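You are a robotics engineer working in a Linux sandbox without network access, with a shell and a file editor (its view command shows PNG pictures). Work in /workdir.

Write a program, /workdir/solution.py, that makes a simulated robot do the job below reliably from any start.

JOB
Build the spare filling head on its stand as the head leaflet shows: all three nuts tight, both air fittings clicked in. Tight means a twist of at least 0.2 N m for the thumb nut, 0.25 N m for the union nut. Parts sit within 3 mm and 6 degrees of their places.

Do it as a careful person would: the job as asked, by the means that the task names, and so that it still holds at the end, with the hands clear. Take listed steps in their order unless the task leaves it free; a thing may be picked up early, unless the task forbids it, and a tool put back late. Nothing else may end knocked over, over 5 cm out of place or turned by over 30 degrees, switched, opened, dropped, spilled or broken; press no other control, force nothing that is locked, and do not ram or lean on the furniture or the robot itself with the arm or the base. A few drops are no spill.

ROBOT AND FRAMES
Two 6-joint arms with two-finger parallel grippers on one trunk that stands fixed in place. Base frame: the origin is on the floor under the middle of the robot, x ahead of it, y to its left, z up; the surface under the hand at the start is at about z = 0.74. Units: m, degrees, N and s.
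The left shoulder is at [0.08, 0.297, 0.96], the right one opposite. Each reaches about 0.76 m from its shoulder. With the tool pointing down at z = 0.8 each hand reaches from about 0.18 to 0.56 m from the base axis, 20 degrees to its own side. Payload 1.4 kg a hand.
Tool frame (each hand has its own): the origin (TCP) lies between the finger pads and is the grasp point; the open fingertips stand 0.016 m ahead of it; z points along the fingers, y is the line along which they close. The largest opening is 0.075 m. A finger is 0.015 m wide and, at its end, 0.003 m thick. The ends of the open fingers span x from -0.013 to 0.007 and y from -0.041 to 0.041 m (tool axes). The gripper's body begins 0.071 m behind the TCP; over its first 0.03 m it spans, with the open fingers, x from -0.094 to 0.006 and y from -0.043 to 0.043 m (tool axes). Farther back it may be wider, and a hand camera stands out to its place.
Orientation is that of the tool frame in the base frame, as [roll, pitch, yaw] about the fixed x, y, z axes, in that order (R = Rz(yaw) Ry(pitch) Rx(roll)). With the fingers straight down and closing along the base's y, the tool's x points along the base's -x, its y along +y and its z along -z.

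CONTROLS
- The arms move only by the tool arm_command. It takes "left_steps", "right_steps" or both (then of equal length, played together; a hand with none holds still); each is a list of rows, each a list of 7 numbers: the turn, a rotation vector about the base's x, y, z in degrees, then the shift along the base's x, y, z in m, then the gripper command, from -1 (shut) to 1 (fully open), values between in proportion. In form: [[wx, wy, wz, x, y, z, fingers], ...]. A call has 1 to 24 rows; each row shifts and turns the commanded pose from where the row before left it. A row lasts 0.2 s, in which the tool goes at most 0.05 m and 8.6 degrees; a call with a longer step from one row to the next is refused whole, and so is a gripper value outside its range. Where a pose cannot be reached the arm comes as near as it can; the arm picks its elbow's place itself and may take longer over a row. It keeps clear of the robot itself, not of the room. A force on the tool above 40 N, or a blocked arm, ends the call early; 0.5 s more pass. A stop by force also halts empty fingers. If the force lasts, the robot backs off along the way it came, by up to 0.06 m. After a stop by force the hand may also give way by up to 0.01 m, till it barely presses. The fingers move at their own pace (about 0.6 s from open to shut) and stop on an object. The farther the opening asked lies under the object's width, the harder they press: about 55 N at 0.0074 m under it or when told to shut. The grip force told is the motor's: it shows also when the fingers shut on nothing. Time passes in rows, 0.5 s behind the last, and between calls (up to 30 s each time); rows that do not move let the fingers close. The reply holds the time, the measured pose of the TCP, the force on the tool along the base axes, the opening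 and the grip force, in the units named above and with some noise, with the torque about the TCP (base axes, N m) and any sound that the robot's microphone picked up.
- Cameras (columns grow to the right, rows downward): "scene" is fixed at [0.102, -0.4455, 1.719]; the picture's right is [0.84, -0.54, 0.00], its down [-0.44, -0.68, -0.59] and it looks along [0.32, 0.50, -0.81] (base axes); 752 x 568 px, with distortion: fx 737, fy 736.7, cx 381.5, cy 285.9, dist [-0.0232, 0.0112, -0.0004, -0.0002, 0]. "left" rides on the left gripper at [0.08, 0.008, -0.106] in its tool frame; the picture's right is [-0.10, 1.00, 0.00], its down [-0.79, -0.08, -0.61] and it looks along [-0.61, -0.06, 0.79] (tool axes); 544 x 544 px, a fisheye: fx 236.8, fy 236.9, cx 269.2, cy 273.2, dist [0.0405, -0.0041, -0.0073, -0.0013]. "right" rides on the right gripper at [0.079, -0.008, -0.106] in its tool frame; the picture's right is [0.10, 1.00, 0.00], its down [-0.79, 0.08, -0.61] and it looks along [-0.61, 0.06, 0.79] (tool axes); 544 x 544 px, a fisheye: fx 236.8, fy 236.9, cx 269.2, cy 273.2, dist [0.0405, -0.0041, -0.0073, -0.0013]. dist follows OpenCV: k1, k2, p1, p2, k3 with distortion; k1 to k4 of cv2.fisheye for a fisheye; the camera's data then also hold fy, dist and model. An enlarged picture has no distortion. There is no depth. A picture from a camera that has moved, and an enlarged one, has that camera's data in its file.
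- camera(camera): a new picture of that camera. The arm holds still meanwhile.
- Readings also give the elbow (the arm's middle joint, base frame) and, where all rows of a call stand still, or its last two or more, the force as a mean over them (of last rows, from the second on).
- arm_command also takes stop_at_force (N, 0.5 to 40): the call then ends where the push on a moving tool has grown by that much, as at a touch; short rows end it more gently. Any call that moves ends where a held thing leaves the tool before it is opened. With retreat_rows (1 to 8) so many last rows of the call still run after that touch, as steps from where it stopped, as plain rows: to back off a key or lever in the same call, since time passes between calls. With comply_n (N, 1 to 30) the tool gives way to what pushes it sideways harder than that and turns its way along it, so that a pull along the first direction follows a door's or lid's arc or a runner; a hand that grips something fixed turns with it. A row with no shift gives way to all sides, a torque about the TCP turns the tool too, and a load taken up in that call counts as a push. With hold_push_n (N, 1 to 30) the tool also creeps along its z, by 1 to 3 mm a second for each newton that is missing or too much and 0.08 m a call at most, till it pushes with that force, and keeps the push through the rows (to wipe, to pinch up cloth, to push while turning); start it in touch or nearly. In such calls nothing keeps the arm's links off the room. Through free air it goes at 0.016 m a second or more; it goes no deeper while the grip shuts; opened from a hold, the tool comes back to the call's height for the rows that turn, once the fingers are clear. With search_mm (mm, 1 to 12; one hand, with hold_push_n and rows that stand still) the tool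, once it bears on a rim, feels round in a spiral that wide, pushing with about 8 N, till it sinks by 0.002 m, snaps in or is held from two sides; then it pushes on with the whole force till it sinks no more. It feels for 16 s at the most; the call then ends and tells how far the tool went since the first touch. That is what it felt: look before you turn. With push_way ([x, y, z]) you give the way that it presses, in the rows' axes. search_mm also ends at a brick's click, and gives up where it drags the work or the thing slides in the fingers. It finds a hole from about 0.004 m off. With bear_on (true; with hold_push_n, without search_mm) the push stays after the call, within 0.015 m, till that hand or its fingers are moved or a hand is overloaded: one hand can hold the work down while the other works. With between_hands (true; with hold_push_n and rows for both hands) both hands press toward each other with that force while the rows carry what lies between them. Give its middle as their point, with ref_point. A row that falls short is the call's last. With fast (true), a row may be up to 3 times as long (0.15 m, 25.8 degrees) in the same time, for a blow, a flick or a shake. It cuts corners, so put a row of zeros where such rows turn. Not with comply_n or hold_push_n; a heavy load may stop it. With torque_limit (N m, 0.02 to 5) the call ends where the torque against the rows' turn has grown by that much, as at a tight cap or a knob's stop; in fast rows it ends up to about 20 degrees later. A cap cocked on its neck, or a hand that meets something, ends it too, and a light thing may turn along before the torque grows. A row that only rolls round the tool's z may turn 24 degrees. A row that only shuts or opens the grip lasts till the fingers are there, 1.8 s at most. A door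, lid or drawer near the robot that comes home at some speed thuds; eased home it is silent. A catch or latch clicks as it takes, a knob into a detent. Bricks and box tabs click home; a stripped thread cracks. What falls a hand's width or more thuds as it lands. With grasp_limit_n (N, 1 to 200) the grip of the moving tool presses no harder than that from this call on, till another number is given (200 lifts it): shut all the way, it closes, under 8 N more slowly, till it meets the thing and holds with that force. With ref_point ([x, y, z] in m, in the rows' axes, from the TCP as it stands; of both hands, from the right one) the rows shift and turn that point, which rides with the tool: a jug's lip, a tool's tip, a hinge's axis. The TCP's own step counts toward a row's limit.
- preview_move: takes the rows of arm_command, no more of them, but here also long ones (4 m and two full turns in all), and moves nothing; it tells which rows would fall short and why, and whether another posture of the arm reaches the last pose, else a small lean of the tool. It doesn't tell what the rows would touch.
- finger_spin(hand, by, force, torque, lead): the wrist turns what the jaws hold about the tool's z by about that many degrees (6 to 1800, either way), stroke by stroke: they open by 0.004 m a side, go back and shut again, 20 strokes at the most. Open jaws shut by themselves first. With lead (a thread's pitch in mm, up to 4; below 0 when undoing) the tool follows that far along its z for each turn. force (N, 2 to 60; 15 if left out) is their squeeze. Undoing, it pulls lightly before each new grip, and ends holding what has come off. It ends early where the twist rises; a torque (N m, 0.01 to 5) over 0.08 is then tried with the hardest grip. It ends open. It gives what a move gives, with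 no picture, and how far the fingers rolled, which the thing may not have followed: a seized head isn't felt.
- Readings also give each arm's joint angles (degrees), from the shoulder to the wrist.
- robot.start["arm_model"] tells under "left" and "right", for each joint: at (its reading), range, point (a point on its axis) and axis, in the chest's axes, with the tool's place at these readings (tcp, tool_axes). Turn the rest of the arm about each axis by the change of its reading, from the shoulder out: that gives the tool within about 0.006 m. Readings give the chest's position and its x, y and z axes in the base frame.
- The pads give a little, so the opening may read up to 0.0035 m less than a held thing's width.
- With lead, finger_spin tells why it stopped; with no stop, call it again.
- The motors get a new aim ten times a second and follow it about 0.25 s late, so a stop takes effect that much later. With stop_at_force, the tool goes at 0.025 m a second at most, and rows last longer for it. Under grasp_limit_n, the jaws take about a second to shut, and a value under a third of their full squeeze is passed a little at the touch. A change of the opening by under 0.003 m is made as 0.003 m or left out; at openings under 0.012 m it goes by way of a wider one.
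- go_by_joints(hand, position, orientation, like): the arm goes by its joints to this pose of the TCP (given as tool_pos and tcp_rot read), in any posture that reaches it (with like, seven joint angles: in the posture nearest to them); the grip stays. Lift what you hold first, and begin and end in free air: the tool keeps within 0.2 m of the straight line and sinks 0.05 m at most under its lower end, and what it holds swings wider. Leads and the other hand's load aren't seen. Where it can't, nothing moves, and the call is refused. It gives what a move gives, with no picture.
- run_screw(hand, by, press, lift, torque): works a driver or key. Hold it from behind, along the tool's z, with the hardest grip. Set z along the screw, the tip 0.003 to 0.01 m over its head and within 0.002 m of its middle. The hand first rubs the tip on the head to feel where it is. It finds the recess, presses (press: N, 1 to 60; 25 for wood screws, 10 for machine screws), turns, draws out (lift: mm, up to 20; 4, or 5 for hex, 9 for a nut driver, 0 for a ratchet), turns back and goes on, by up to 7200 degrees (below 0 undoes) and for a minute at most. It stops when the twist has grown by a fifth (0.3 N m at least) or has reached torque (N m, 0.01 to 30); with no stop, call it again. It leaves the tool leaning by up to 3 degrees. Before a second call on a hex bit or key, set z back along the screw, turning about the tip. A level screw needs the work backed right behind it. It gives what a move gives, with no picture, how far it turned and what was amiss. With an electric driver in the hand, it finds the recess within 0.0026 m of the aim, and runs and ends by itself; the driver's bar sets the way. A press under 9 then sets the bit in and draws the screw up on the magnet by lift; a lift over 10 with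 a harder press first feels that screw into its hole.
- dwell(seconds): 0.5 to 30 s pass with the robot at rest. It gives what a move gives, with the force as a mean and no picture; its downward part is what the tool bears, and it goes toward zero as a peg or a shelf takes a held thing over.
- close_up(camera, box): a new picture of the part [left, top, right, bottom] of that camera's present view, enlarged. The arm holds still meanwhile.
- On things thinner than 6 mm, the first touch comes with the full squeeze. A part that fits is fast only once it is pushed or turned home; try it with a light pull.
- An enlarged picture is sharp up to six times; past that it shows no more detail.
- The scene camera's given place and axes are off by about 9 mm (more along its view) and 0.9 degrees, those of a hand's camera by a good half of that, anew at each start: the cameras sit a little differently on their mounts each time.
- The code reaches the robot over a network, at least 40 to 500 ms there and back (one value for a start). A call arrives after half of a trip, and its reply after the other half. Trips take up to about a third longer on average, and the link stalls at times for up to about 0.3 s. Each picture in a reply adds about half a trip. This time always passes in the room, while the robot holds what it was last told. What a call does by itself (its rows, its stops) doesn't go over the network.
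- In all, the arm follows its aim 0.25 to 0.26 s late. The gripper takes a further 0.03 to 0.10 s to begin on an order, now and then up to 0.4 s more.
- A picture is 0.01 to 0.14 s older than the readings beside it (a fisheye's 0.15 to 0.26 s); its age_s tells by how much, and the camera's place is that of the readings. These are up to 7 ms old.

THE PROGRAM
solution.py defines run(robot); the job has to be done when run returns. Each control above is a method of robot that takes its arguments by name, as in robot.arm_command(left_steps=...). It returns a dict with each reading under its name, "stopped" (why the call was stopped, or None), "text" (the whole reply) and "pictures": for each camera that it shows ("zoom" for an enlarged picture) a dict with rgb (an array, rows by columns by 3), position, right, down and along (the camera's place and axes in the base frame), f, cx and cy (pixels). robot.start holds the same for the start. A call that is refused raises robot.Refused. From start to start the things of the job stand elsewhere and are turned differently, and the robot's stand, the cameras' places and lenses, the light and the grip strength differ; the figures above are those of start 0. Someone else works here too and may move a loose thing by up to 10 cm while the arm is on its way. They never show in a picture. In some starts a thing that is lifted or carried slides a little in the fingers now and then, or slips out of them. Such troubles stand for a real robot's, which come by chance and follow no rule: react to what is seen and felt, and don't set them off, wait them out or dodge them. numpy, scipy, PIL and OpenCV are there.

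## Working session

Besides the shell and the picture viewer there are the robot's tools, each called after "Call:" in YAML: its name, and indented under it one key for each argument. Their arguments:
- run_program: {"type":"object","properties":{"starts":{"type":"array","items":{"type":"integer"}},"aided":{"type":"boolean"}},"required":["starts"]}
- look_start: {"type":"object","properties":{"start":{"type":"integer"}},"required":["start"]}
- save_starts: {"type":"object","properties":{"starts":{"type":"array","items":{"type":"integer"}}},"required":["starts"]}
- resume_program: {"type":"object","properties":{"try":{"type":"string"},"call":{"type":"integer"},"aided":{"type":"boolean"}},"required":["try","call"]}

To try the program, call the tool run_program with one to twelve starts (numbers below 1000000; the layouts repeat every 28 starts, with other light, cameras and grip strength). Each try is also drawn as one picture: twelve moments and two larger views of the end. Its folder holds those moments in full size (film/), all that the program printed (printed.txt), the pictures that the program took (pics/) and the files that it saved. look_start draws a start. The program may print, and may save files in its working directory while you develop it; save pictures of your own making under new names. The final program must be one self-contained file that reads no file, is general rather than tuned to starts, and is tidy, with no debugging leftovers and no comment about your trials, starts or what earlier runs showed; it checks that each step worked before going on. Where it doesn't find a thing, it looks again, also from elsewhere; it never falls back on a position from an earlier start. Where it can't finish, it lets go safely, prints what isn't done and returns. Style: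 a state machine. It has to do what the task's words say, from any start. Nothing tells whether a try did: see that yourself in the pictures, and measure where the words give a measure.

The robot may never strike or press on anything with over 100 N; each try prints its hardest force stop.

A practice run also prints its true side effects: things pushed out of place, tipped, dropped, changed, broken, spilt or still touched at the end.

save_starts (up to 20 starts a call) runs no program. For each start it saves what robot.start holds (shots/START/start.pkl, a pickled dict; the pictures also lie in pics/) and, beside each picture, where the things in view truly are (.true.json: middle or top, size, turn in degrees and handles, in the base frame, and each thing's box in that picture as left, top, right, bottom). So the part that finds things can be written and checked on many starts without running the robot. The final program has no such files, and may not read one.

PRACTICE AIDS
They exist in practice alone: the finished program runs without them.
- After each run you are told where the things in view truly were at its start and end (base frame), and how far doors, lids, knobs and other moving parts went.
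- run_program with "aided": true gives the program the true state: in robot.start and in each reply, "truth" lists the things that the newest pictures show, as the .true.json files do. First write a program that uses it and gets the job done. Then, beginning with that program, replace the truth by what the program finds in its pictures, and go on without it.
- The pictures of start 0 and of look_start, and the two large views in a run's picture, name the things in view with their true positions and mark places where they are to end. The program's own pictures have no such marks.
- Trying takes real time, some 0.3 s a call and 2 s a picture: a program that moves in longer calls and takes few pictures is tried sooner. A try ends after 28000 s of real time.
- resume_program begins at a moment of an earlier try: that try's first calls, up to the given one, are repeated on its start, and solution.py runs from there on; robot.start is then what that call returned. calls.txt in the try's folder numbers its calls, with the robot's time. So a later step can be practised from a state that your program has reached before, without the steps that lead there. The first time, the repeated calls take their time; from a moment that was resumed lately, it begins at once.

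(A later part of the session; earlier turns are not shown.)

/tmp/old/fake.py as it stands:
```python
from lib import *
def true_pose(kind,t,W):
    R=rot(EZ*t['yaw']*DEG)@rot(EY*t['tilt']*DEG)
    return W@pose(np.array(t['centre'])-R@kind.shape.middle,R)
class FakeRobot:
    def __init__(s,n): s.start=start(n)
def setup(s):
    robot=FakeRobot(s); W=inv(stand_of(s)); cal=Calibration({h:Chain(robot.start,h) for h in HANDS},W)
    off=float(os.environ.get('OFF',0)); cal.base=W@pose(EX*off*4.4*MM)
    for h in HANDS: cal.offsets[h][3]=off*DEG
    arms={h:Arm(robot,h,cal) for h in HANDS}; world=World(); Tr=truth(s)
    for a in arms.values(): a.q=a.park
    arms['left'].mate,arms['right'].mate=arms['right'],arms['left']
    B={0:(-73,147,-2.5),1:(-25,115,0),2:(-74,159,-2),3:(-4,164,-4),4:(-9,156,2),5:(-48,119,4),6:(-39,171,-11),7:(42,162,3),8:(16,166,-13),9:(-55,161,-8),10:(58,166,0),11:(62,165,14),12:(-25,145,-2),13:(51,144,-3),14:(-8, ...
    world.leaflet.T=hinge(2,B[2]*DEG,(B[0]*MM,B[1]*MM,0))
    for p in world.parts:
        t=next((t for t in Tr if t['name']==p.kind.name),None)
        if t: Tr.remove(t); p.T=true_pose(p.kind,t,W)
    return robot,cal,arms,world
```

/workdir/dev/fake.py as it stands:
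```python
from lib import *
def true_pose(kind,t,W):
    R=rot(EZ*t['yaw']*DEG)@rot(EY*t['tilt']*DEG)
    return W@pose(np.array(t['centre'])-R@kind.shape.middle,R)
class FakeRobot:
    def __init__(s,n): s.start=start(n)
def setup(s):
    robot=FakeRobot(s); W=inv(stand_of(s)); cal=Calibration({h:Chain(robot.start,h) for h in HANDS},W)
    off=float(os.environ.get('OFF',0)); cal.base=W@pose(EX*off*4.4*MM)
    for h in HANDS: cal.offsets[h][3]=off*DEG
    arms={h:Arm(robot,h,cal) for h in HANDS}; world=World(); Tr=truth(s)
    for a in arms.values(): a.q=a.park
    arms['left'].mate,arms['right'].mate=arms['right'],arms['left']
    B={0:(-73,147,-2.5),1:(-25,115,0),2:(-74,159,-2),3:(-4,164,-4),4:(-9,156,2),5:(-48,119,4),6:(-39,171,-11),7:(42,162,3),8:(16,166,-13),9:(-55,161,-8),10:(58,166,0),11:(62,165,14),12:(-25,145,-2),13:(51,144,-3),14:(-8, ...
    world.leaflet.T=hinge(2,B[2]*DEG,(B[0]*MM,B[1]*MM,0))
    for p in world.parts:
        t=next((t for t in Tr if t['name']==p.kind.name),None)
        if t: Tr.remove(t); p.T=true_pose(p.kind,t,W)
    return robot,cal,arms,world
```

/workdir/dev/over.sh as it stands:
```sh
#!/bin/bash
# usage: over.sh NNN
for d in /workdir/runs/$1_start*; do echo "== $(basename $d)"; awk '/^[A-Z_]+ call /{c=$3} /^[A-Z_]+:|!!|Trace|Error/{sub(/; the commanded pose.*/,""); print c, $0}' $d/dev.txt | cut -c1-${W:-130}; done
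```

Call:
run_program:
  starts: [50,52,73,56,57,58,59,60]

```text
start 50: the program ran to its end; ended at 2334 s after 1376 calls; force stops 0; side effects: none; picture: runs/045_start50/film.png
truly, at the start (base frame, m): drip dish middle [0.639, -0.338, 0.749], turned -135.0 degrees; buffer middle [0.531, 0.09, 0.746], turned 176.0 degrees; buffer middle [0.251, 0.252, 0.746], turned 85.0 degrees; carrier plate middle [0.304, -0.011, 0.748], turned 89.0 degrees; valve body middle [0.283, -0.38, 0.779], turned -20.0 degrees; nozzle liner middle [0.585, 0.363, 0.791], turned 115.0 degrees; valve stem middle [0.537, -0.038, 0.789], turned -128.0 degrees; valve spring middle [0.384, 0.079, 0.753], turned 12.0 degrees; valve gasket middle [0.305, -0.27, 0.75], turned -90.0 degrees; air cylinder middle [0.531, -0.293, 0.764], turned 18.0 degrees; cap gripper middle [0.265, 0.394, 0.78], turned 36.0 degrees; photo eye middle [0.261, 0.294, 0.763], turned 3.0 degrees; thumb nut middle [0.378, 0.192, 0.75], turned 36.0 degrees; thumb nut middle [0.346, -0.207, 0.75], turned 169.0 degrees; union nut middle [0.399, -0.361, 0.757], turned -85.0 degrees; blue air fitting middle [0.426, 0.362, 0.748], turned -26.0 degrees
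truly, at the end (base frame, m): drip dish middle [0.465, -0.015, 0.757], turned -90.0 degrees; carrier plate middle [0.465, 0.02, 0.838], turned -90.0 degrees; valve body middle [0.465, -0.015, 0.824], turned 89.0 degrees; air cylinder middle [0.464, -0.015, 0.893], turned 51.0 degrees; cap gripper middle [0.466, 0.056, 0.822], turned 90.0 degrees; photo eye middle [0.465, 0.1, 0.843], turned -122.0 degrees; thumb nut middle [0.465, 0.135, 0.85], turned 11.0 degrees; thumb nut middle [0.465, -0.095, 0.85], turned 175.0 degrees; union nut middle [0.465, -0.015, 0.871], turned -64.0 degrees; blue air fitting middle [0.464, -0.015, 0.923], turned 110.0 degrees; black air fitting middle [0.466, 0.056, 0.868], turned -178.0 degrees; tap plunger middle [0.325, -0.565, 0.758], turned -90.0 degrees; tap body middle [0.325, -0.637, 0.774], turned 0.0 degrees; tap plunger middle [0.395, -0.565, 0.758], turned -90.0 degrees; tap body middle [0.395, -0.637, 0.774], turned 0.0 degrees
done 17 troubles 2 cpu 345 MB 401

start 52: the program ran to its end; ended at 2608 s after 1468 calls; force stops 0; side effects: none; picture: runs/045_start52/film.png
truly, at the start (base frame, m): drip dish middle [0.483, -0.49, 0.749], turned 74.0 degrees; buffer middle [0.379, 0.273, 0.746], turned 154.0 degrees; buffer middle [0.669, 0.348, 0.746], turned -146.0 degrees; carrier plate middle [0.375, -0.027, 0.748], turned -77.0 degrees; valve body middle [0.502, -0.199, 0.779], turned -104.0 degrees; nozzle liner middle [0.734, 0.309, 0.791], turned 171.0 degrees; valve stem middle [0.519, 0.361, 0.789], turned -114.0 degrees; valve spring middle [0.674, -0.422, 0.753], turned 148.0 degrees; valve gasket middle [0.403, -0.32, 0.75], turned -93.0 degrees; air cylinder middle [0.352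, -0.212, 0.764], turned 10.0 degrees; cap gripper middle [0.633, 0.009, 0.78], turned 117.0 degrees; photo eye middle [0.564, 0.13, 0.763], turned 77.0 degrees; thumb nut middle [0.478, 0.064, 0.75], turned 91.0 degrees; thumb nut middle [0.455, -0.391, 0.75], turned -70.0 degrees; union nut middle [0.642, -0.34, 0.757], turned -146.0 degrees; blue air fitting middle [0.378, 0.246, 0.748], turned -48.0 degrees
truly, at the end (base frame, m): drip dish middle [0.565, -0.065, 0.757], turned 89.0 degrees; buffer middle [0.565, -0.146, 0.824], turned 70.0 degrees; buffer middle [0.565, 0.085, 0.824], turned 142.0 degrees; carrier plate middle [0.565, -0.03, 0.838], turned -90.0 degrees; valve body middle [0.565, -0.065, 0.824], turned -91.0 degrees; nozzle liner middle [0.564, -0.065, 0.824], turned 137.0 degrees; air cylinder middle [0.564, -0.065, 0.893], turned 28.0 degrees; cap gripper middle [0.566, 0.006, 0.822], turned 90.0 degrees; photo eye middle [0.566, 0.05, 0.843], turned 93.0 degrees; thumb nut middle [0.565, 0.085, 0.85], turned 85.0 degrees; thumb nut middle [0.565, -0.145, 0.85], turned -41.0 degrees; union nut middle [0.565, -0.065, 0.871], turned -115.0 degrees; blue air fitting middle [0.564, -0.065, 0.923], turned -179.0 degrees; black air fitting middle [0.566, 0.006, 0.868], turned 129.0 degrees
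done 17 troubles 3 cpu 355 MB 393

start 73: the program ran to its end; ended at 2308 s after 1338 calls; force stops 0; side effects: none; picture: runs/045_start73/film.png
truly, at the start (base frame, m): drip dish middle [0.54, -0.403, 0.749], turned 27.0 degrees; buffer middle [0.55, 0.238, 0.746], turned 25.0 degrees; buffer middle [0.329, 0.33, 0.746], turned -169.0 degrees; carrier plate middle [0.27, -0.054, 0.748], turned -89.0 degrees; valve body middle [0.373, -0.215, 0.779], turned 179.0 degrees; nozzle liner middle [0.506, 0.34, 0.791], turned 37.0 degrees; valve stem middle [0.453, 0.119, 0.789], turned 141.0 degrees; valve spring middle [0.364, 0.056, 0.753], turned 116.0 degrees; valve gasket middle [0.303, -0.325, 0.75], turned -89.0 degrees; air cylinder middle [0.452, -0.299, 0.764], turned 86.0 degrees; cap gripper middle [0.534, 0.083, 0.78], turned 15.0 degrees; photo eye middle [0.271, 0.249, 0.763], turned -59.0 degrees; thumb nut middle [0.526, -0.116, 0.75], turned -63.0 degrees; thumb nut middle [0.325, 0.135, 0.75], turned -27.0 degrees; union nut middle [0.379, -0.449, 0.757], turned -123.0 degrees; blue air fitting middle [0.476, -0.046, 0.756], turned -49.0 degrees
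truly, at the end (base frame, m): drip dish middle [0.465, -0.065, 0.757], turned 91.0 degrees; carrier plate middle [0.465, -0.031, 0.838], turned -90.0 degrees; valve body middle [0.465, -0.066, 0.824], turned -90.0 degrees; nozzle liner middle [0.464, -0.066, 0.824], turned -15.0 degrees; air cylinder middle [0.465, -0.066, 0.893], turned 115.0 degrees; cap gripper middle [0.465, 0.005, 0.822], turned -90.0 degrees; photo eye middle [0.465, 0.049, 0.843], turned -85.0 degrees; thumb nut middle [0.465, -0.145, 0.85], turned -23.0 degrees; thumb nut middle [0.465, 0.085, 0.85], turned -37.0 degrees; union nut middle [0.465, -0.066, 0.871], turned -85.0 degrees; blue air fitting middle [0.465, -0.066, 0.923], turned -163.0 degrees; black air fitting middle [0.465, 0.005, 0.868], turned 149.0 degrees; tap plunger middle [0.325, -0.615, 0.758], turned -90.0 degrees; tap body middle [0.325, -0.687, 0.774], turned 0.0 degrees; tap plunger middle [0.395, -0.615, 0.758], turned -90.0 degrees
done 17 troubles 3 cpu 302 MB 363

start 56: the program ran to its end; ended at 3028 s after 1605 calls; force stops 0; side effects: none; picture: runs/045_start56/film.png
truly, at the start (base frame, m): drip dish middle [0.557, -0.096, 0.749], turned 171.0 degrees; buffer middle [0.402, 0.273, 0.746], turned -84.0 degrees; buffer middle [0.493, 0.273, 0.746], turned 1.0 degrees; carrier plate middle [0.313, 0.089, 0.748], turned -92.0 degrees; valve body middle [0.429, -0.318, 0.779], turned 57.0 degrees; nozzle liner middle [0.53, 0.497, 0.791], turned -167.0 degrees; valve stem middle [0.285, 0.477, 0.789], turned -171.0 degrees; valve spring middle [0.448, -0.021, 0.753], turned -109.0 degrees; valve gasket middle [0.355, -0.17, 0.75], turned -90.0 degrees; air cylinder middle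 [0.547, -0.222, 0.764], turned 103.0 degrees; cap gripper middle [0.585, 0.17, 0.78], turned -110.0 degrees; photo eye middle [0.382, 0.212, 0.763], turned -123.0 degrees; thumb nut middle [0.42, 0.085, 0.75], turned -170.0 degrees; thumb nut middle [0.436, 0.173, 0.75], turned -118.0 degrees; union nut middle [0.621, -0.345, 0.757], turned -31.0 degrees; blue air fitting middle [0.431, 0.22, 0.748], turned -166.0 degrees
truly, at the end (base frame, m): drip dish middle [0.515, 0.085, 0.757], turned -90.0 degrees; buffer middle [0.515, 0.235, 0.824], turned -97.0 degrees; carrier plate middle [0.515, 0.12, 0.838], turned -90.0 degrees; valve body middle [0.515, 0.085, 0.824], turned 89.0 degrees; air cylinder middle [0.514, 0.085, 0.893], turned 134.0 degrees; cap gripper middle [0.516, 0.157, 0.822], turned -90.0 degrees; photo eye middle [0.515, 0.2, 0.843], turned -161.0 degrees; thumb nut middle [0.515, 0.235, 0.85], turned -177.0 degrees; thumb nut middle [0.515, 0.005, 0.85], turned -130.0 degrees; union nut middle [0.515, 0.085, 0.871], turned -15.0 degrees; blue air fitting middle [0.514, 0.085, 0.923], turned 164.0 degrees; black air fitting middle [0.516, 0.157, 0.868], turned -178.0 degrees; tap plunger middle [0.375, -0.465, 0.758], turned -90.0 degrees; tap body middle [0.375, -0.537, 0.774], turned 0.0 degrees; tap plunger middle [0.445, -0.465, 0.758], turned -90.0 degrees
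done 17 troubles 5 cpu 380 MB 448

start 57: the program ran to its end; ended at 3147 s after 1456 calls; force stops 0; side effects: none; picture: runs/045_start57/film.png
truly, at the start (base frame, m): drip dish middle [0.667, -0.241, 0.749], turned -132.0 degrees; buffer middle [0.386, 0.291, 0.746], turned 138.0 degrees; buffer middle [0.527, 0.132, 0.746], turned 126.0 degrees; carrier plate middle [0.3, 0.138, 0.748], turned -93.0 degrees; valve body middle [0.511, -0.062, 0.779], turned -102.0 degrees; nozzle liner middle [0.258, 0.449, 0.791], turned 55.0 degrees; valve stem middle [0.253, 0.375, 0.789], turned -173.0 degrees; valve spring middle [0.268, -0.035, 0.753], turned 121.0 degrees; valve gasket middle [0.31, -0.167, 0.75], turned -88.0 degrees; air cylinder middle [0.39, 0.113, 0.764], turned -76.0 degrees; cap gripper middle [0.532, 0.259, 0.78], turned 31.0 degrees; photo eye middle [0.283, 0.33, 0.763], turned -100.0 degrees; thumb nut middle [0.532, 0.05, 0.75], turned -142.0 degrees; thumb nut middle [0.377, -0.138, 0.75], turned 52.0 degrees; union nut middle [0.382, -0.029, 0.757], turned 1.0 degrees; blue air fitting middle [0.459, 0.196, 0.756], turned 5.0 degrees
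truly, at the end (base frame, m): drip dish middle [0.465, 0.085, 0.757], turned -91.0 degrees; buffer middle [0.465, 0.234, 0.824], turned 121.0 degrees; carrier plate middle [0.464, 0.12, 0.838], turned -90.0 degrees; valve body middle [0.464, 0.085, 0.824], turned -91.0 degrees; air cylinder middle [0.465, 0.085, 0.893], turned -87.0 degrees; cap gripper middle [0.465, 0.156, 0.822], turned -90.0 degrees; photo eye middle [0.464, 0.2, 0.843], turned 154.0 degrees; thumb nut middle [0.465, 0.235, 0.85], turned -141.0 degrees; thumb nut middle [0.465, 0.005, 0.85], turned 67.0 degrees; union nut middle [0.464, 0.085, 0.871], turned -9.0 degrees; blue air fitting middle [0.465, 0.085, 0.923], turned -137.0 degrees; black air fitting middle [0.465, 0.156, 0.868], turned 167.0 degrees; tap plunger middle [0.325, -0.465, 0.758], turned -90.0 degrees; tap body middle [0.325, -0.537, 0.774], turned 0.0 degrees; tap plunger middle [0.395, -0.465, 0.758], turned -90.0 degrees; tap body middle [0.395, -0.537, 0.774], turned 0.0 degrees
done 17 troubles 3 cpu 403 MB 449

start 58: the program ran to its end; ended at 2179 s after 1247 calls; force stops 0; side effects: none; picture: runs/045_start58/film.png
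truly, at the start (base frame, m): drip dish middle [0.419, -0.406, 0.749], turned -159.0 degrees; buffer middle [0.6, 0.143, 0.746], turned 97.0 degrees; buffer middle [0.399, -0.139, 0.746], turned -122.0 degrees; carrier plate middle [0.329, 0.033, 0.748], turned -78.0 degrees; valve body middle [0.584, -0.139, 0.779], turned -78.0 degrees; nozzle liner middle [0.445, 0.402, 0.791], turned 59.0 degrees; valve stem middle [0.294, 0.248, 0.789], turned 38.0 degrees; valve spring middle [0.59, -0.442, 0.753], turned 133.0 degrees; valve gasket middle [0.352, -0.274, 0.75], turned -94.0 degrees; air cylinder middle [0.497, -0.167, 0.764], turned -99.0 degrees; cap gripper middle [0.445, 0.132, 0.78], turned 78.0 degrees; photo eye middle [0.585, 0.202, 0.763], turned -89.0 degrees; thumb nut middle [0.445, -0.01, 0.75], turned -74.0 degrees; thumb nut middle [0.421, -0.261, 0.75], turned -76.0 degrees; union nut middle [0.6, -0.263, 0.757], turned 153.0 degrees; blue air fitting middle [0.508, 0.0, 0.756], turned 0.0 degrees
truly, at the end (base frame, m): drip dish middle [0.515, -0.015, 0.757], turned -89.0 degrees; buffer middle [0.515, 0.135, 0.824], turned -84.0 degrees; carrier plate middle [0.515, 0.019, 0.838], turned -90.0 degrees; valve body middle [0.515, -0.016, 0.824], turned -90.0 degrees; nozzle liner middle [0.515, -0.016, 0.824], turned 12.0 degrees; air cylinder middle [0.515, -0.016, 0.893], turned -116.0 degrees; cap gripper middle [0.515, 0.055, 0.822], turned 90.0 degrees; photo eye middle [0.515, 0.099, 0.843], turned -130.0 degrees; thumb nut middle [0.515, 0.135, 0.85], turned -81.0 degrees; thumb nut middle [0.515, -0.095, 0.85], turned -46.0 degrees; union nut middle [0.515, -0.016, 0.871], turned -176.0 degrees; blue air fitting middle [0.515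, -0.016, 0.923], turned -27.0 degrees; black air fitting middle [0.515, 0.055, 0.868], turned -162.0 degrees; tap plunger middle [0.375, -0.565, 0.758], turned -90.0 degrees; tap body middle [0.375, -0.637, 0.774], turned 0.0 degrees
done 17 troubles 0 cpu 256 MB 396

start 59: the program ran to its end; ended at 4208 s after 2687 calls; force stops 0; side effects: none; picture: runs/045_start59/film.png
truly, at the start (base frame, m): drip dish middle [0.406, -0.171, 0.749], turned 103.0 degrees; buffer middle [0.382, 0.274, 0.746], turned 81.0 degrees; buffer middle [0.351, -0.083, 0.746], turned 70.0 degrees; carrier plate middle [0.247, 0.159, 0.748], turned -89.0 degrees; valve body middle [0.541, -0.265, 0.779], turned 11.0 degrees; nozzle liner middle [0.645, 0.402, 0.791], turned -176.0 degrees; valve stem middle [0.567, 0.078, 0.789], turned -77.0 degrees; valve spring middle [0.385, 0.0, 0.753], turned -174.0 degrees; valve gasket middle [0.305, -0.17, 0.75], turned -90.0 degrees; air cylinder middle [0.543, -0.085, 0.764], turned 99.0 degrees; cap gripper middle [0.528, 0.287, 0.78], turned 114.0 degrees; photo eye middle [0.326, 0.266, 0.763], turned -176.0 degrees; thumb nut middle [0.546, 0.168, 0.75], turned -167.0 degrees; thumb nut middle [0.41, -0.282, 0.75], turned -107.0 degrees; union nut middle [0.451, -0.063, 0.757], turned -82.0 degrees; blue air fitting middle [0.369, 0.077, 0.748], turned -21.0 degrees
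truly, at the end (base frame, m): drip dish middle [0.465, 0.085, 0.757], turned 90.0 degrees; buffer middle [0.465, 0.005, 0.824], turned 72.0 degrees; carrier plate middle [0.465, 0.12, 0.838], turned -90.0 degrees; valve body middle [0.541, -0.265, 0.779], turned 11.0 degrees; nozzle liner middle [0.645, 0.402, 0.791], turned -176.0 degrees; valve stem middle [0.567, 0.078, 0.789], turned -77.0 degrees; valve spring middle [0.385, 0.0, 0.753], turned -174.0 degrees; valve gasket middle [0.305, -0.17, 0.75], turned -90.0 degrees; air cylinder middle [0.543, -0.085, 0.764], turned 99.0 degrees; cap gripper middle [0.528, 0.287, 0.78], turned 114.0 degrees; photo eye middle [0.326, 0.266, 0.763], turned -176.0 degrees; thumb nut middle [0.546, 0.168, 0.75], turned -167.0 degrees; thumb nut middle [0.465, 0.235, 0.85], turned -42.0 degrees; union nut middle [0.451, -0.063, 0.757], turned -82.0 degrees; blue air fitting middle [0.369, 0.077, 0.748], turned -21.0 degrees; black air fitting middle [0.325, -0.068, 0.747], turned 46.0 degrees
done 5 troubles 40 cpu 2757 MB 375

start 60: the program ran to its end; ended at 2149 s after 1197 calls; force stops 0; side effects: none; picture: runs/045_start60/film.png
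truly, at the start (base frame, m): drip dish middle [0.296, -0.165, 0.749], turned 57.0 degrees; buffer middle [0.35, 0.645, 0.746], turned 171.0 degrees; buffer middle [0.368, 0.335, 0.746], turned -130.0 degrees; carrier plate middle [0.25, 0.292, 0.748], turned -90.0 degrees; valve body middle [0.372, 0.175, 0.779], turned 92.0 degrees; nozzle liner middle [0.486, 0.302, 0.799], turned -42.0 degrees; valve stem middle [0.431, 0.427, 0.789], turned -67.0 degrees; valve spring middle [0.511, -0.052, 0.753], turned 157.0 degrees; valve gasket middle [0.305, -0.02, 0.75], turned -90.0 degrees; air cylinder middle [0.641, -0.074, 0.764], turned -49.0 degrees; cap gripper middle [0.501, 0.655, 0.78], turned -23.0 degrees; photo eye middle [0.584, 0.396, 0.763], turned -21.0 degrees; thumb nut middle [0.543, 0.174, 0.75], turned 69.0 degrees; thumb nut middle [0.251, 0.064, 0.75], turned -113.0 degrees; union nut middle [0.466, 0.073, 0.757], turned -161.0 degrees; blue air fitting middle [0.533, 0.434, 0.748], turned -96.0 degrees
truly, at the end (base frame, m): drip dish middle [0.465, 0.235, 0.757], turned 90.0 degrees; carrier plate middle [0.464, 0.27, 0.838], turned -90.0 degrees; valve body middle [0.464, 0.235, 0.824], turned 89.0 degrees; air cylinder middle [0.464, 0.235, 0.893], turned -35.0 degrees; cap gripper middle [0.465, 0.306, 0.822], turned -90.0 degrees; photo eye middle [0.464, 0.35, 0.843], turned -1.0 degrees; thumb nut middle [0.465, 0.385, 0.85], turned 105.0 degrees; thumb nut middle [0.465, 0.155, 0.85], turned -51.0 degrees; union nut middle [0.464, 0.235, 0.871], turned -134.0 degrees; blue air fitting middle [0.464, 0.235, 0.923], turned -134.0 degrees; black air fitting middle [0.465, 0.306, 0.868], turned 165.0 degrees; tap body middle [0.325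, -0.387, 0.774], turned 0.0 degrees; tap plunger middle [0.325, -0.315, 0.758], turned -90.0 degrees; tap body middle [0.395, -0.387, 0.774], turned 0.0 degrees; tap plunger middle [0.395, -0.315, 0.758], turned -90.0 degrees
done 17 troubles 0 cpu 280 MB 453
```

```bash
cd /workdir; dev/over.sh 045 | head -150
```

```text
== 045_start50
139    !! 142 {'right hand out of reach, approached as far as the arm can': "row 19 (row 19: the arm would meet the robot's body; 
139 REACH: the right arm fell short
201 REACH: the buffer has been moved
1245    !! 1266 {'heard': 'snap'}
1361    !! 1366 {'heard': 'snap'}
== 045_start52
95 REACH: the nozzle liner has been moved
970 CHECK: the valve spring is 3.0 mm and 1 degrees off
1073 GRASP: the fingers are 0 mm apart on the union nut
1406    !! 1407 {'heard': 'snap'}
1458    !! 1459 {'heard': 'snap'}
== 045_start56
147 REACH: the buffer has been moved
310    !! 317 {'stopped': 'stopped in row 7 (left hand): the held thing left the tool
310 GRASP: the left arm stopped in row 7 (left hand): the held thing left the tool
1303    !! 1308 {'heard': 'snap'}
1334    !! 1386 {'stopped': 'stopped in row 2 (right hand): the held thing left the tool
1334 INSERT: the blue air fitting is not seen where it should be
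1395 CHECK: the blue air fitting is not seen in its place
1456 REACH: the blue air fitting is not where it seemed to be
1589    !! 1595 {'heard': 'snap'}
== 045_start57
97 REACH: the buffer has been moved
927 CHECK: the valve spring is 2.0 mm and 1 degrees off
1004 CHECK: the valve spring is 2.2 mm and 1 degrees off
1401    !! 1402 {'heard': 'snap'}
1446    !! 1447 {'heard': 'snap'}
== 045_start58
1201    !! 1202 {'heard': 'snap'}
1219    !! 1236 {'heard': 'snap'}
== 045_start59
123 REACH: the buffer has been moved
508 REACH: the cap gripper has been moved
570 CHOOSE: no way to take the thumb nut
627 CHOOSE: no way to take the thumb nut
684 CHOOSE: no way to take the thumb nut
741 CHOOSE: no way to take the thumb nut
799 CHOOSE: no way to take the thumb nut
856 CHOOSE: no way to take the thumb nut
913 CHOOSE: no way to take the thumb nut
970 CHOOSE: no way to take the thumb nut
1027 CHOOSE: no way to take the thumb nut
1083 CHOOSE: no way to take the thumb nut
1140 CHOOSE: no way to take the thumb nut
1197 CHOOSE: no way to take the thumb nut
1255 CHOOSE: no way to take the thumb nut
1313 CHOOSE: no way to take the thumb nut
1370 CHOOSE: no way to take the thumb nut
1427 CHOOSE: no way to take the thumb nut
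1484 CHOOSE: no way to take the thumb nut
1541 CHOOSE: no way to take the thumb nut
1599 CHOOSE: no way to take the thumb nut
1656 CHOOSE: no way to take the thumb nut
1713 CHOOSE: no way to take the thumb nut
1770 CHOOSE: no way to take the thumb nut
1827 CHOOSE: no way to take the thumb nut
1884 CHOOSE: no way to take the thumb nut
1941 CHOOSE: no way to take the thumb nut
1998 CHOOSE: no way to take the thumb nut
2055 CHOOSE: no way to take the thumb nut
2112 CHOOSE: no way to take the thumb nut
2169 CHOOSE: no way to take the thumb nut
2226 CHOOSE: no way to take the thumb nut
2283 CHOOSE: no way to take the thumb nut
2340 CHOOSE: no way to take the thumb nut
2397 CHOOSE: no way to take the thumb nut
2454 CHOOSE: no way to take the thumb nut
2511 CHOOSE: no way to take the thumb nut
2568 CHOOSE: no way to take the thumb nut
2625 CHOOSE: no way to take the thumb nut
2682 CHOOSE: no way to take the thumb nut
== 045_start60
1104    !! 1109 {'heard': 'snap'}
1187    !! 1188 {'heard': 'snap'}
== 045_start73
831 CHECK: the valve gasket is 4.5 mm and 11 degrees off
1188    !! 1189 {'heard': 'snap'}
1243 CLICK: the blue air fitting does not click in
1269 CLICK: the blue air fitting does not click in
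1327    !! 1328 {'heard': 'snap'}
```

View /workdir/runs/045_start59/film.png

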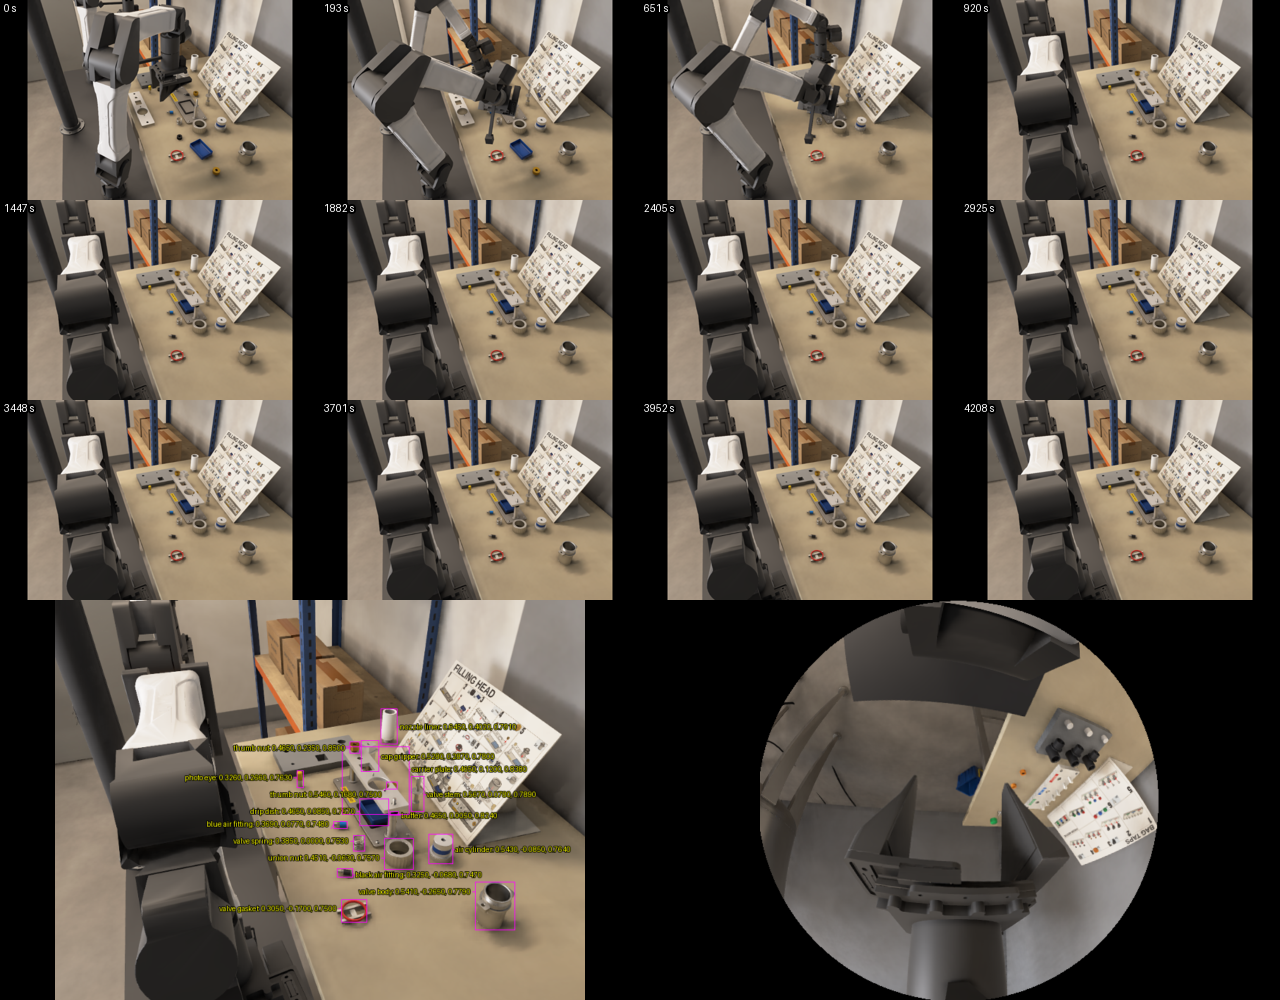

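```bash
cd /workdir; cat dev/f.sh; cat dev/ck.py; cat dev/sim_plan.py; grep -n "^REACH call\|^CHOOSE call\|found" runs/045_start59/dev.txt | head -30 | cut -c1-900
```

```text
f () 
{ 
    awk -v a=$2 -v b=$3 '/^[A-Z_]+ call /{c=$3} c>=a && c<=b' runs/$1/dev.txt | grep -v "^ *reg\|^CHOOSE call\|^CHECK call" | sed -E 's/ [lrs][^ ]* 0\.[0-9]+\/[0-9]+ [0-9.]+mm [0-9.]+°(\|[lrs][^ ]* 0\.[0-9]+\/[0-9]+ [0-9.]+mm [0-9.]+°)*//' | cut -c1-${4:-230}
}
exec(open('/workdir/dev/lib.py').read())
def items(r):
    with open(f'/workdir/runs/{r}/log.pkl','rb') as f:
        while True:
            try: yield pickle.load(f)
            except Exception: return
class _R: pass
def restore(run, call):
    name, d, tr = pickle.load(open(f'/workdir/runs/{run}/ck/{call}.pkl', 'rb')); robot=_R()
    robot.start = pickle.load(open(f'/workdir/runs/{run}/start.pkl', 'rb')); job = Job(robot); P = job.world.parts
    vars(job).update(d['job']); vars(job.calibration).update(d['cal']); job.eyes.mounts, job.eyes.scene = d['eyes']; job.world.leaflet.T = d['leaflet']
    for p, v in zip(P, d['parts']): vars(p).update(v)
    for h, (v, i) in d['arms'].items(): vars(job.arms[h]).update(v); job.arms[h].part = None if i is None else P[i]
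    if d['move']: job.move = Move(**{**d['move'], 'part': P[d['move']['part']], 'arm': job.arms[d['move']['arm']]})
    job.truth=tr
    return job
from fake import *
def from_run(run):
    exec(open('/workdir/dev/ck.py').read().split('\n',1)[1],globals())
    calls=sorted(int(f[:-4]) for f in os.listdir(f'/workdir/runs/{run}/ck'))
    for c in calls:
        if pickle.load(open(f'/workdir/runs/{run}/ck/{c}.pkl','rb'))[0]=='reach': break
    job=restore(run,c)
    for a in job.arms.values(): a.q=a.park
    return job.arms,job.calibration,job.world
def play(arms,cal,world):
    P=Planner(arms,cal,world); out=[]
    def do(m):
        a=m.arm; p=m.part; a.opening=a.grip=m.opening; T=p.T@m.grip
        h=P.headroom(a,T,m.opening,world.bodies(p)); q=a.solve(shifted(T,EZ*h)); r1=P.route(a,q); a.q=a.solve(T); a.carry(p); a.q=q; a.opening=a.grip=m.width
        if abs(m.grip[2,1])>0.8: a.q=a.solve(T); P.aside(m); a.q=q
        q=a.solve(shifted(m.place,EZ*(P.entry(p)-p.kind.drop if m.final else HOVER))); r2=P.route(a,q); a.q=q; a.carry(None); p.T=m.goal; p.seated=p.done=m.final; p.handled+=1
        r3=P.route(a,a.park); a.q=a.park
        out.append('%s%s:%s%.0f/%.0f(%.1f)%s'%('' if m.final else '~',p.kind.name.split()[-1],a.hand[0],np.degrees(np.arccos(-T[2,2].clip(-1,1))),np.degrees(np.arccos(-m.place[2,2].clip(-1,1))),m.cost,''.join('!%d'%i for i,r in enumerate((r1,r2,r3)) if r is None)+('H%.0f'%(h/MM))*int(h>HOVER+MM)+'T'*int(m.tight)))
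    for p in world.parts:
        if p.done: continue
        for k in range(12 if p.T is not None else 0):
            m=None
            for o in world.loose() if p.kind is not BUFFERS else ():
                if m is None and o is not p and not o.handled and P.in_the_way(o):
                    m=P.dare(P.stage,o)
                    if m is None and 'CANT'+o.kind.name.split()[-1] not in out: out.append('CANT'+o.kind.name.split()[-1])
            m=m or P.dare(P.advance,p)
            if m is None: break
            do(m)
            if m.final: break
        if not p.seated: out.append('FAIL'+p.kind.name.split()[-1]+'' if p.T is None else 'FAIL%s%s'%(p.kind.name.split()[-1],str((p.middle/MM).round()).replace(' ','_'))); p.T=p.drawn; p.seated=p.done=True
    return out
def brief(out):
    import re
    return ' '.join(x for x in out if re.search('[HT!~]|FAIL',x) or float(re.search(r'\((.*)\)',x)[1])>5)
if __name__=='__main__':
    for s in sys.argv[1:]:
        t0=time.time(); out=play(*from_run(s)); print(s,brief(out),'%.0fs'%(time.time()-t0),flush=True)
4:  found 9 plate 90 [-39, -218, 8] | liner 90 [-282, 179, 51] | dish 104 [291, -60, 9] | gripper 71 [-167, 63, 40] | cylinder 83 [205, 78, 24] | gasket 97 [290, -160, 10] | eye 79 [-146, -139, 23] | nut 97 [402, -55, 10] | nut 91 [-48, 81, 10] | buffer 95 [203, -113, 6] | buffer 88 [-154, -83, 6] | body 64 [385, 77, 39] | stem 57 [42, 101, 49] | nut 65 [182, -14, 17] | spring 62 [120, -81, 13] | fitting 63 [44, -96, 8][0.32, 0.95, -0.02] | fitting 49 [-53, 32, 15][0.49, 0.87, -0.02] MISSING []
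5:CHOOSE call 99 t 131.8 cpu 41
6:REACH call 99 t 131.8 cpu 42 buffer left final cost 0.4 tilt 20
24:CHOOSE call 123 t 188.4 cpu 45
25:REACH call 123 t 188.4 cpu 46 buffer left final cost 0.4 tilt 20
30:  found 9 plate 89 [-39, -218, 8] | liner 92 [-282, 179, 51] | dish 105 [292, -59, 9] | gripper 73 [-168, 63, 40] | cylinder 82 [205, 78, 24] | gasket 97 [290, -160, 10] | eye 78 [-146, -139, 23] | nut 95 [402, -55, 10] | nut 95 [-48, 81, 10] | body 62 [385, 76, 39] | stem 56 [42, 101, 49] | nut 65 [182, -13, 17] | spring 61 [120, -81, 13] | fitting 63 [44, -96, 8][0.32, 0.95, -0.02] | fitting 52 [-53, 32, 15][0.49, 0.87, -0.02] | buffer 86 [-85, -105, 6] MISSING []
31:CHOOSE call 184 t 255.1 cpu 76
32:REACH call 184 t 255.1 cpu 77 buffer left final cost 0.4 tilt 20
52:CHOOSE call 216 t 317.1 cpu 81
53:REACH call 216 t 317.1 cpu 92 black air fitting left stage [ 187. -156.    7.] cost 4.3 tilt 9
66:CHOOSE call 235 t 363.1 cpu 94
67:REACH call 235 t 363.1 cpu 105 drip dish right final cost 1.0 tilt 40
85:CHOOSE call 269 t 431.9 cpu 113
86:REACH call 269 t 431.9 cpu 123 carrier plate left final cost 1.3 tilt 10
108:CHOOSE call 335 t 526.5 cpu 131
109:REACH call 335 t 526.5 cpu 142 thumb nut left final cost 1.4 tilt 50
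132:CHOOSE call 400 t 619.8 cpu 147
182:CHOOSE call 508 t 881.4 cpu 149
183:REACH call 508 t 881.4 cpu 159 thumb nut left final cost 3.0 tilt 40
188:  found 9 liner 88 [-281, 180, 51] | gripper 69 [-167, 63, 40] | cylinder 75 [204, 79, 24] | gasket 96 [290, -160, 10] | eye 77 [-146, -139, 23] | body 60 [385, 76, 39] | stem 56 [42, 102, 49] | nut 64 [182, -13, 17] | spring 63 [120, -81, 13] | nut 51 [-115, -1, 110] | fitting 63 [44, -96, 8][0.32, 0.95, -0.02] | fitting 54 [188, -140, 7][0.47, 0.88, -0.02] MISSING []
189:CHOOSE call 570 t 965.7 cpu 187
194:  found 9 liner 86 [-281, 179, 51] | gripper 70 [-167, 63, 40] | cylinder 75 [204, 79, 24] | gasket 95 [290, -160, 10] | eye 79 [-146, -139, 23] | body 63 [385, 77, 39] | stem 57 [41, 101, 49] | nut 63 [182, -13, 17] | spring 62 [120, -81, 13] | nut 53 [-115, -1, 110] | fitting 63 [44, -96, 8][0.32, 0.95, -0.02] | fitting 54 [188, -140, 7][0.48, 0.88, -0.02] MISSING []
195:CHOOSE call 627 t 1052.9 cpu 263
200:  found 9 liner 84 [-282, 179, 51] | gripper 70 [-167, 63, 40] | cylinder 76 [204, 79, 24] | gasket 96 [290, -160, 10] | eye 79 [-146, -139, 23] | body 63 [385, 76, 39] | stem 56 [42, 102, 49] | nut 63 [182, -13, 17] | spring 61 [120, -81, 13] | nut 52 [-115, 0, 110] | fitting 63 [44, -96, 8][0.33, 0.95, -0.02] | fitting 51 [188, -140, 7][0.48, 0.88, -0.02] MISSING []
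201:CHOOSE call 684 t 1140.8 cpu 335
206:  found 9 liner 92 [-282, 180, 51] | gripper 70 [-167, 63, 40] | cylinder 76 [204, 79, 24] | gasket 95 [290, -160, 10] | eye 77 [-146, -139, 23] | body 62 [385, 76, 39] | stem 56 [42, 102, 49] | nut 62 [182, -13, 17] | spring 61 [120, -81, 13] | nut 50 [-115, -1, 110] | fitting 63 [44, -95, 8][0.31, 0.95, -0.02] | fitting 54 [188, -140, 7][0.46, 0.89, -0.02] MISSING []
207:CHOOSE call 741 t 1229.0 cpu 412
212:  found 9 liner 84 [-282, 180, 51] | gripper 70 [-167, 63, 40] | cylinder 77 [204, 79, 24] | gasket 96 [290, -160, 10] | eye 79 [-146, -139, 23] | body 63 [385, 76, 39] | stem 56 [42, 102, 49] | nut 63 [182, -13, 17] | spring 63 [120, -81, 13] | nut 52 [-115, -1, 110] | fitting 63 [44, -96, 8][0.33, 0.94, -0.02] | fitting 53 [188, -140, 7][0.46, 0.89, -0.02] MISSING []
213:CHOOSE call 799 t 1316.7 cpu 487
218:  found 9 liner 87 [-282, 180, 51] | gripper 70 [-167, 63, 40] | cylinder 76 [204, 79, 24] | gasket 96 [290, -160, 10] | eye 76 [-146, -139, 23] | body 64 [385, 77, 39] | stem 56 [42, 102, 49] | nut 63 [182, -13, 17] | spring 59 [120, -81, 13] | nut 52 [-115, 0, 110] | fitting 63 [44, -95, 8][0.33, 0.94, -0.02] | fitting 53 [188, -140, 7][0.46, 0.89, -0.02] MISSING []
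```

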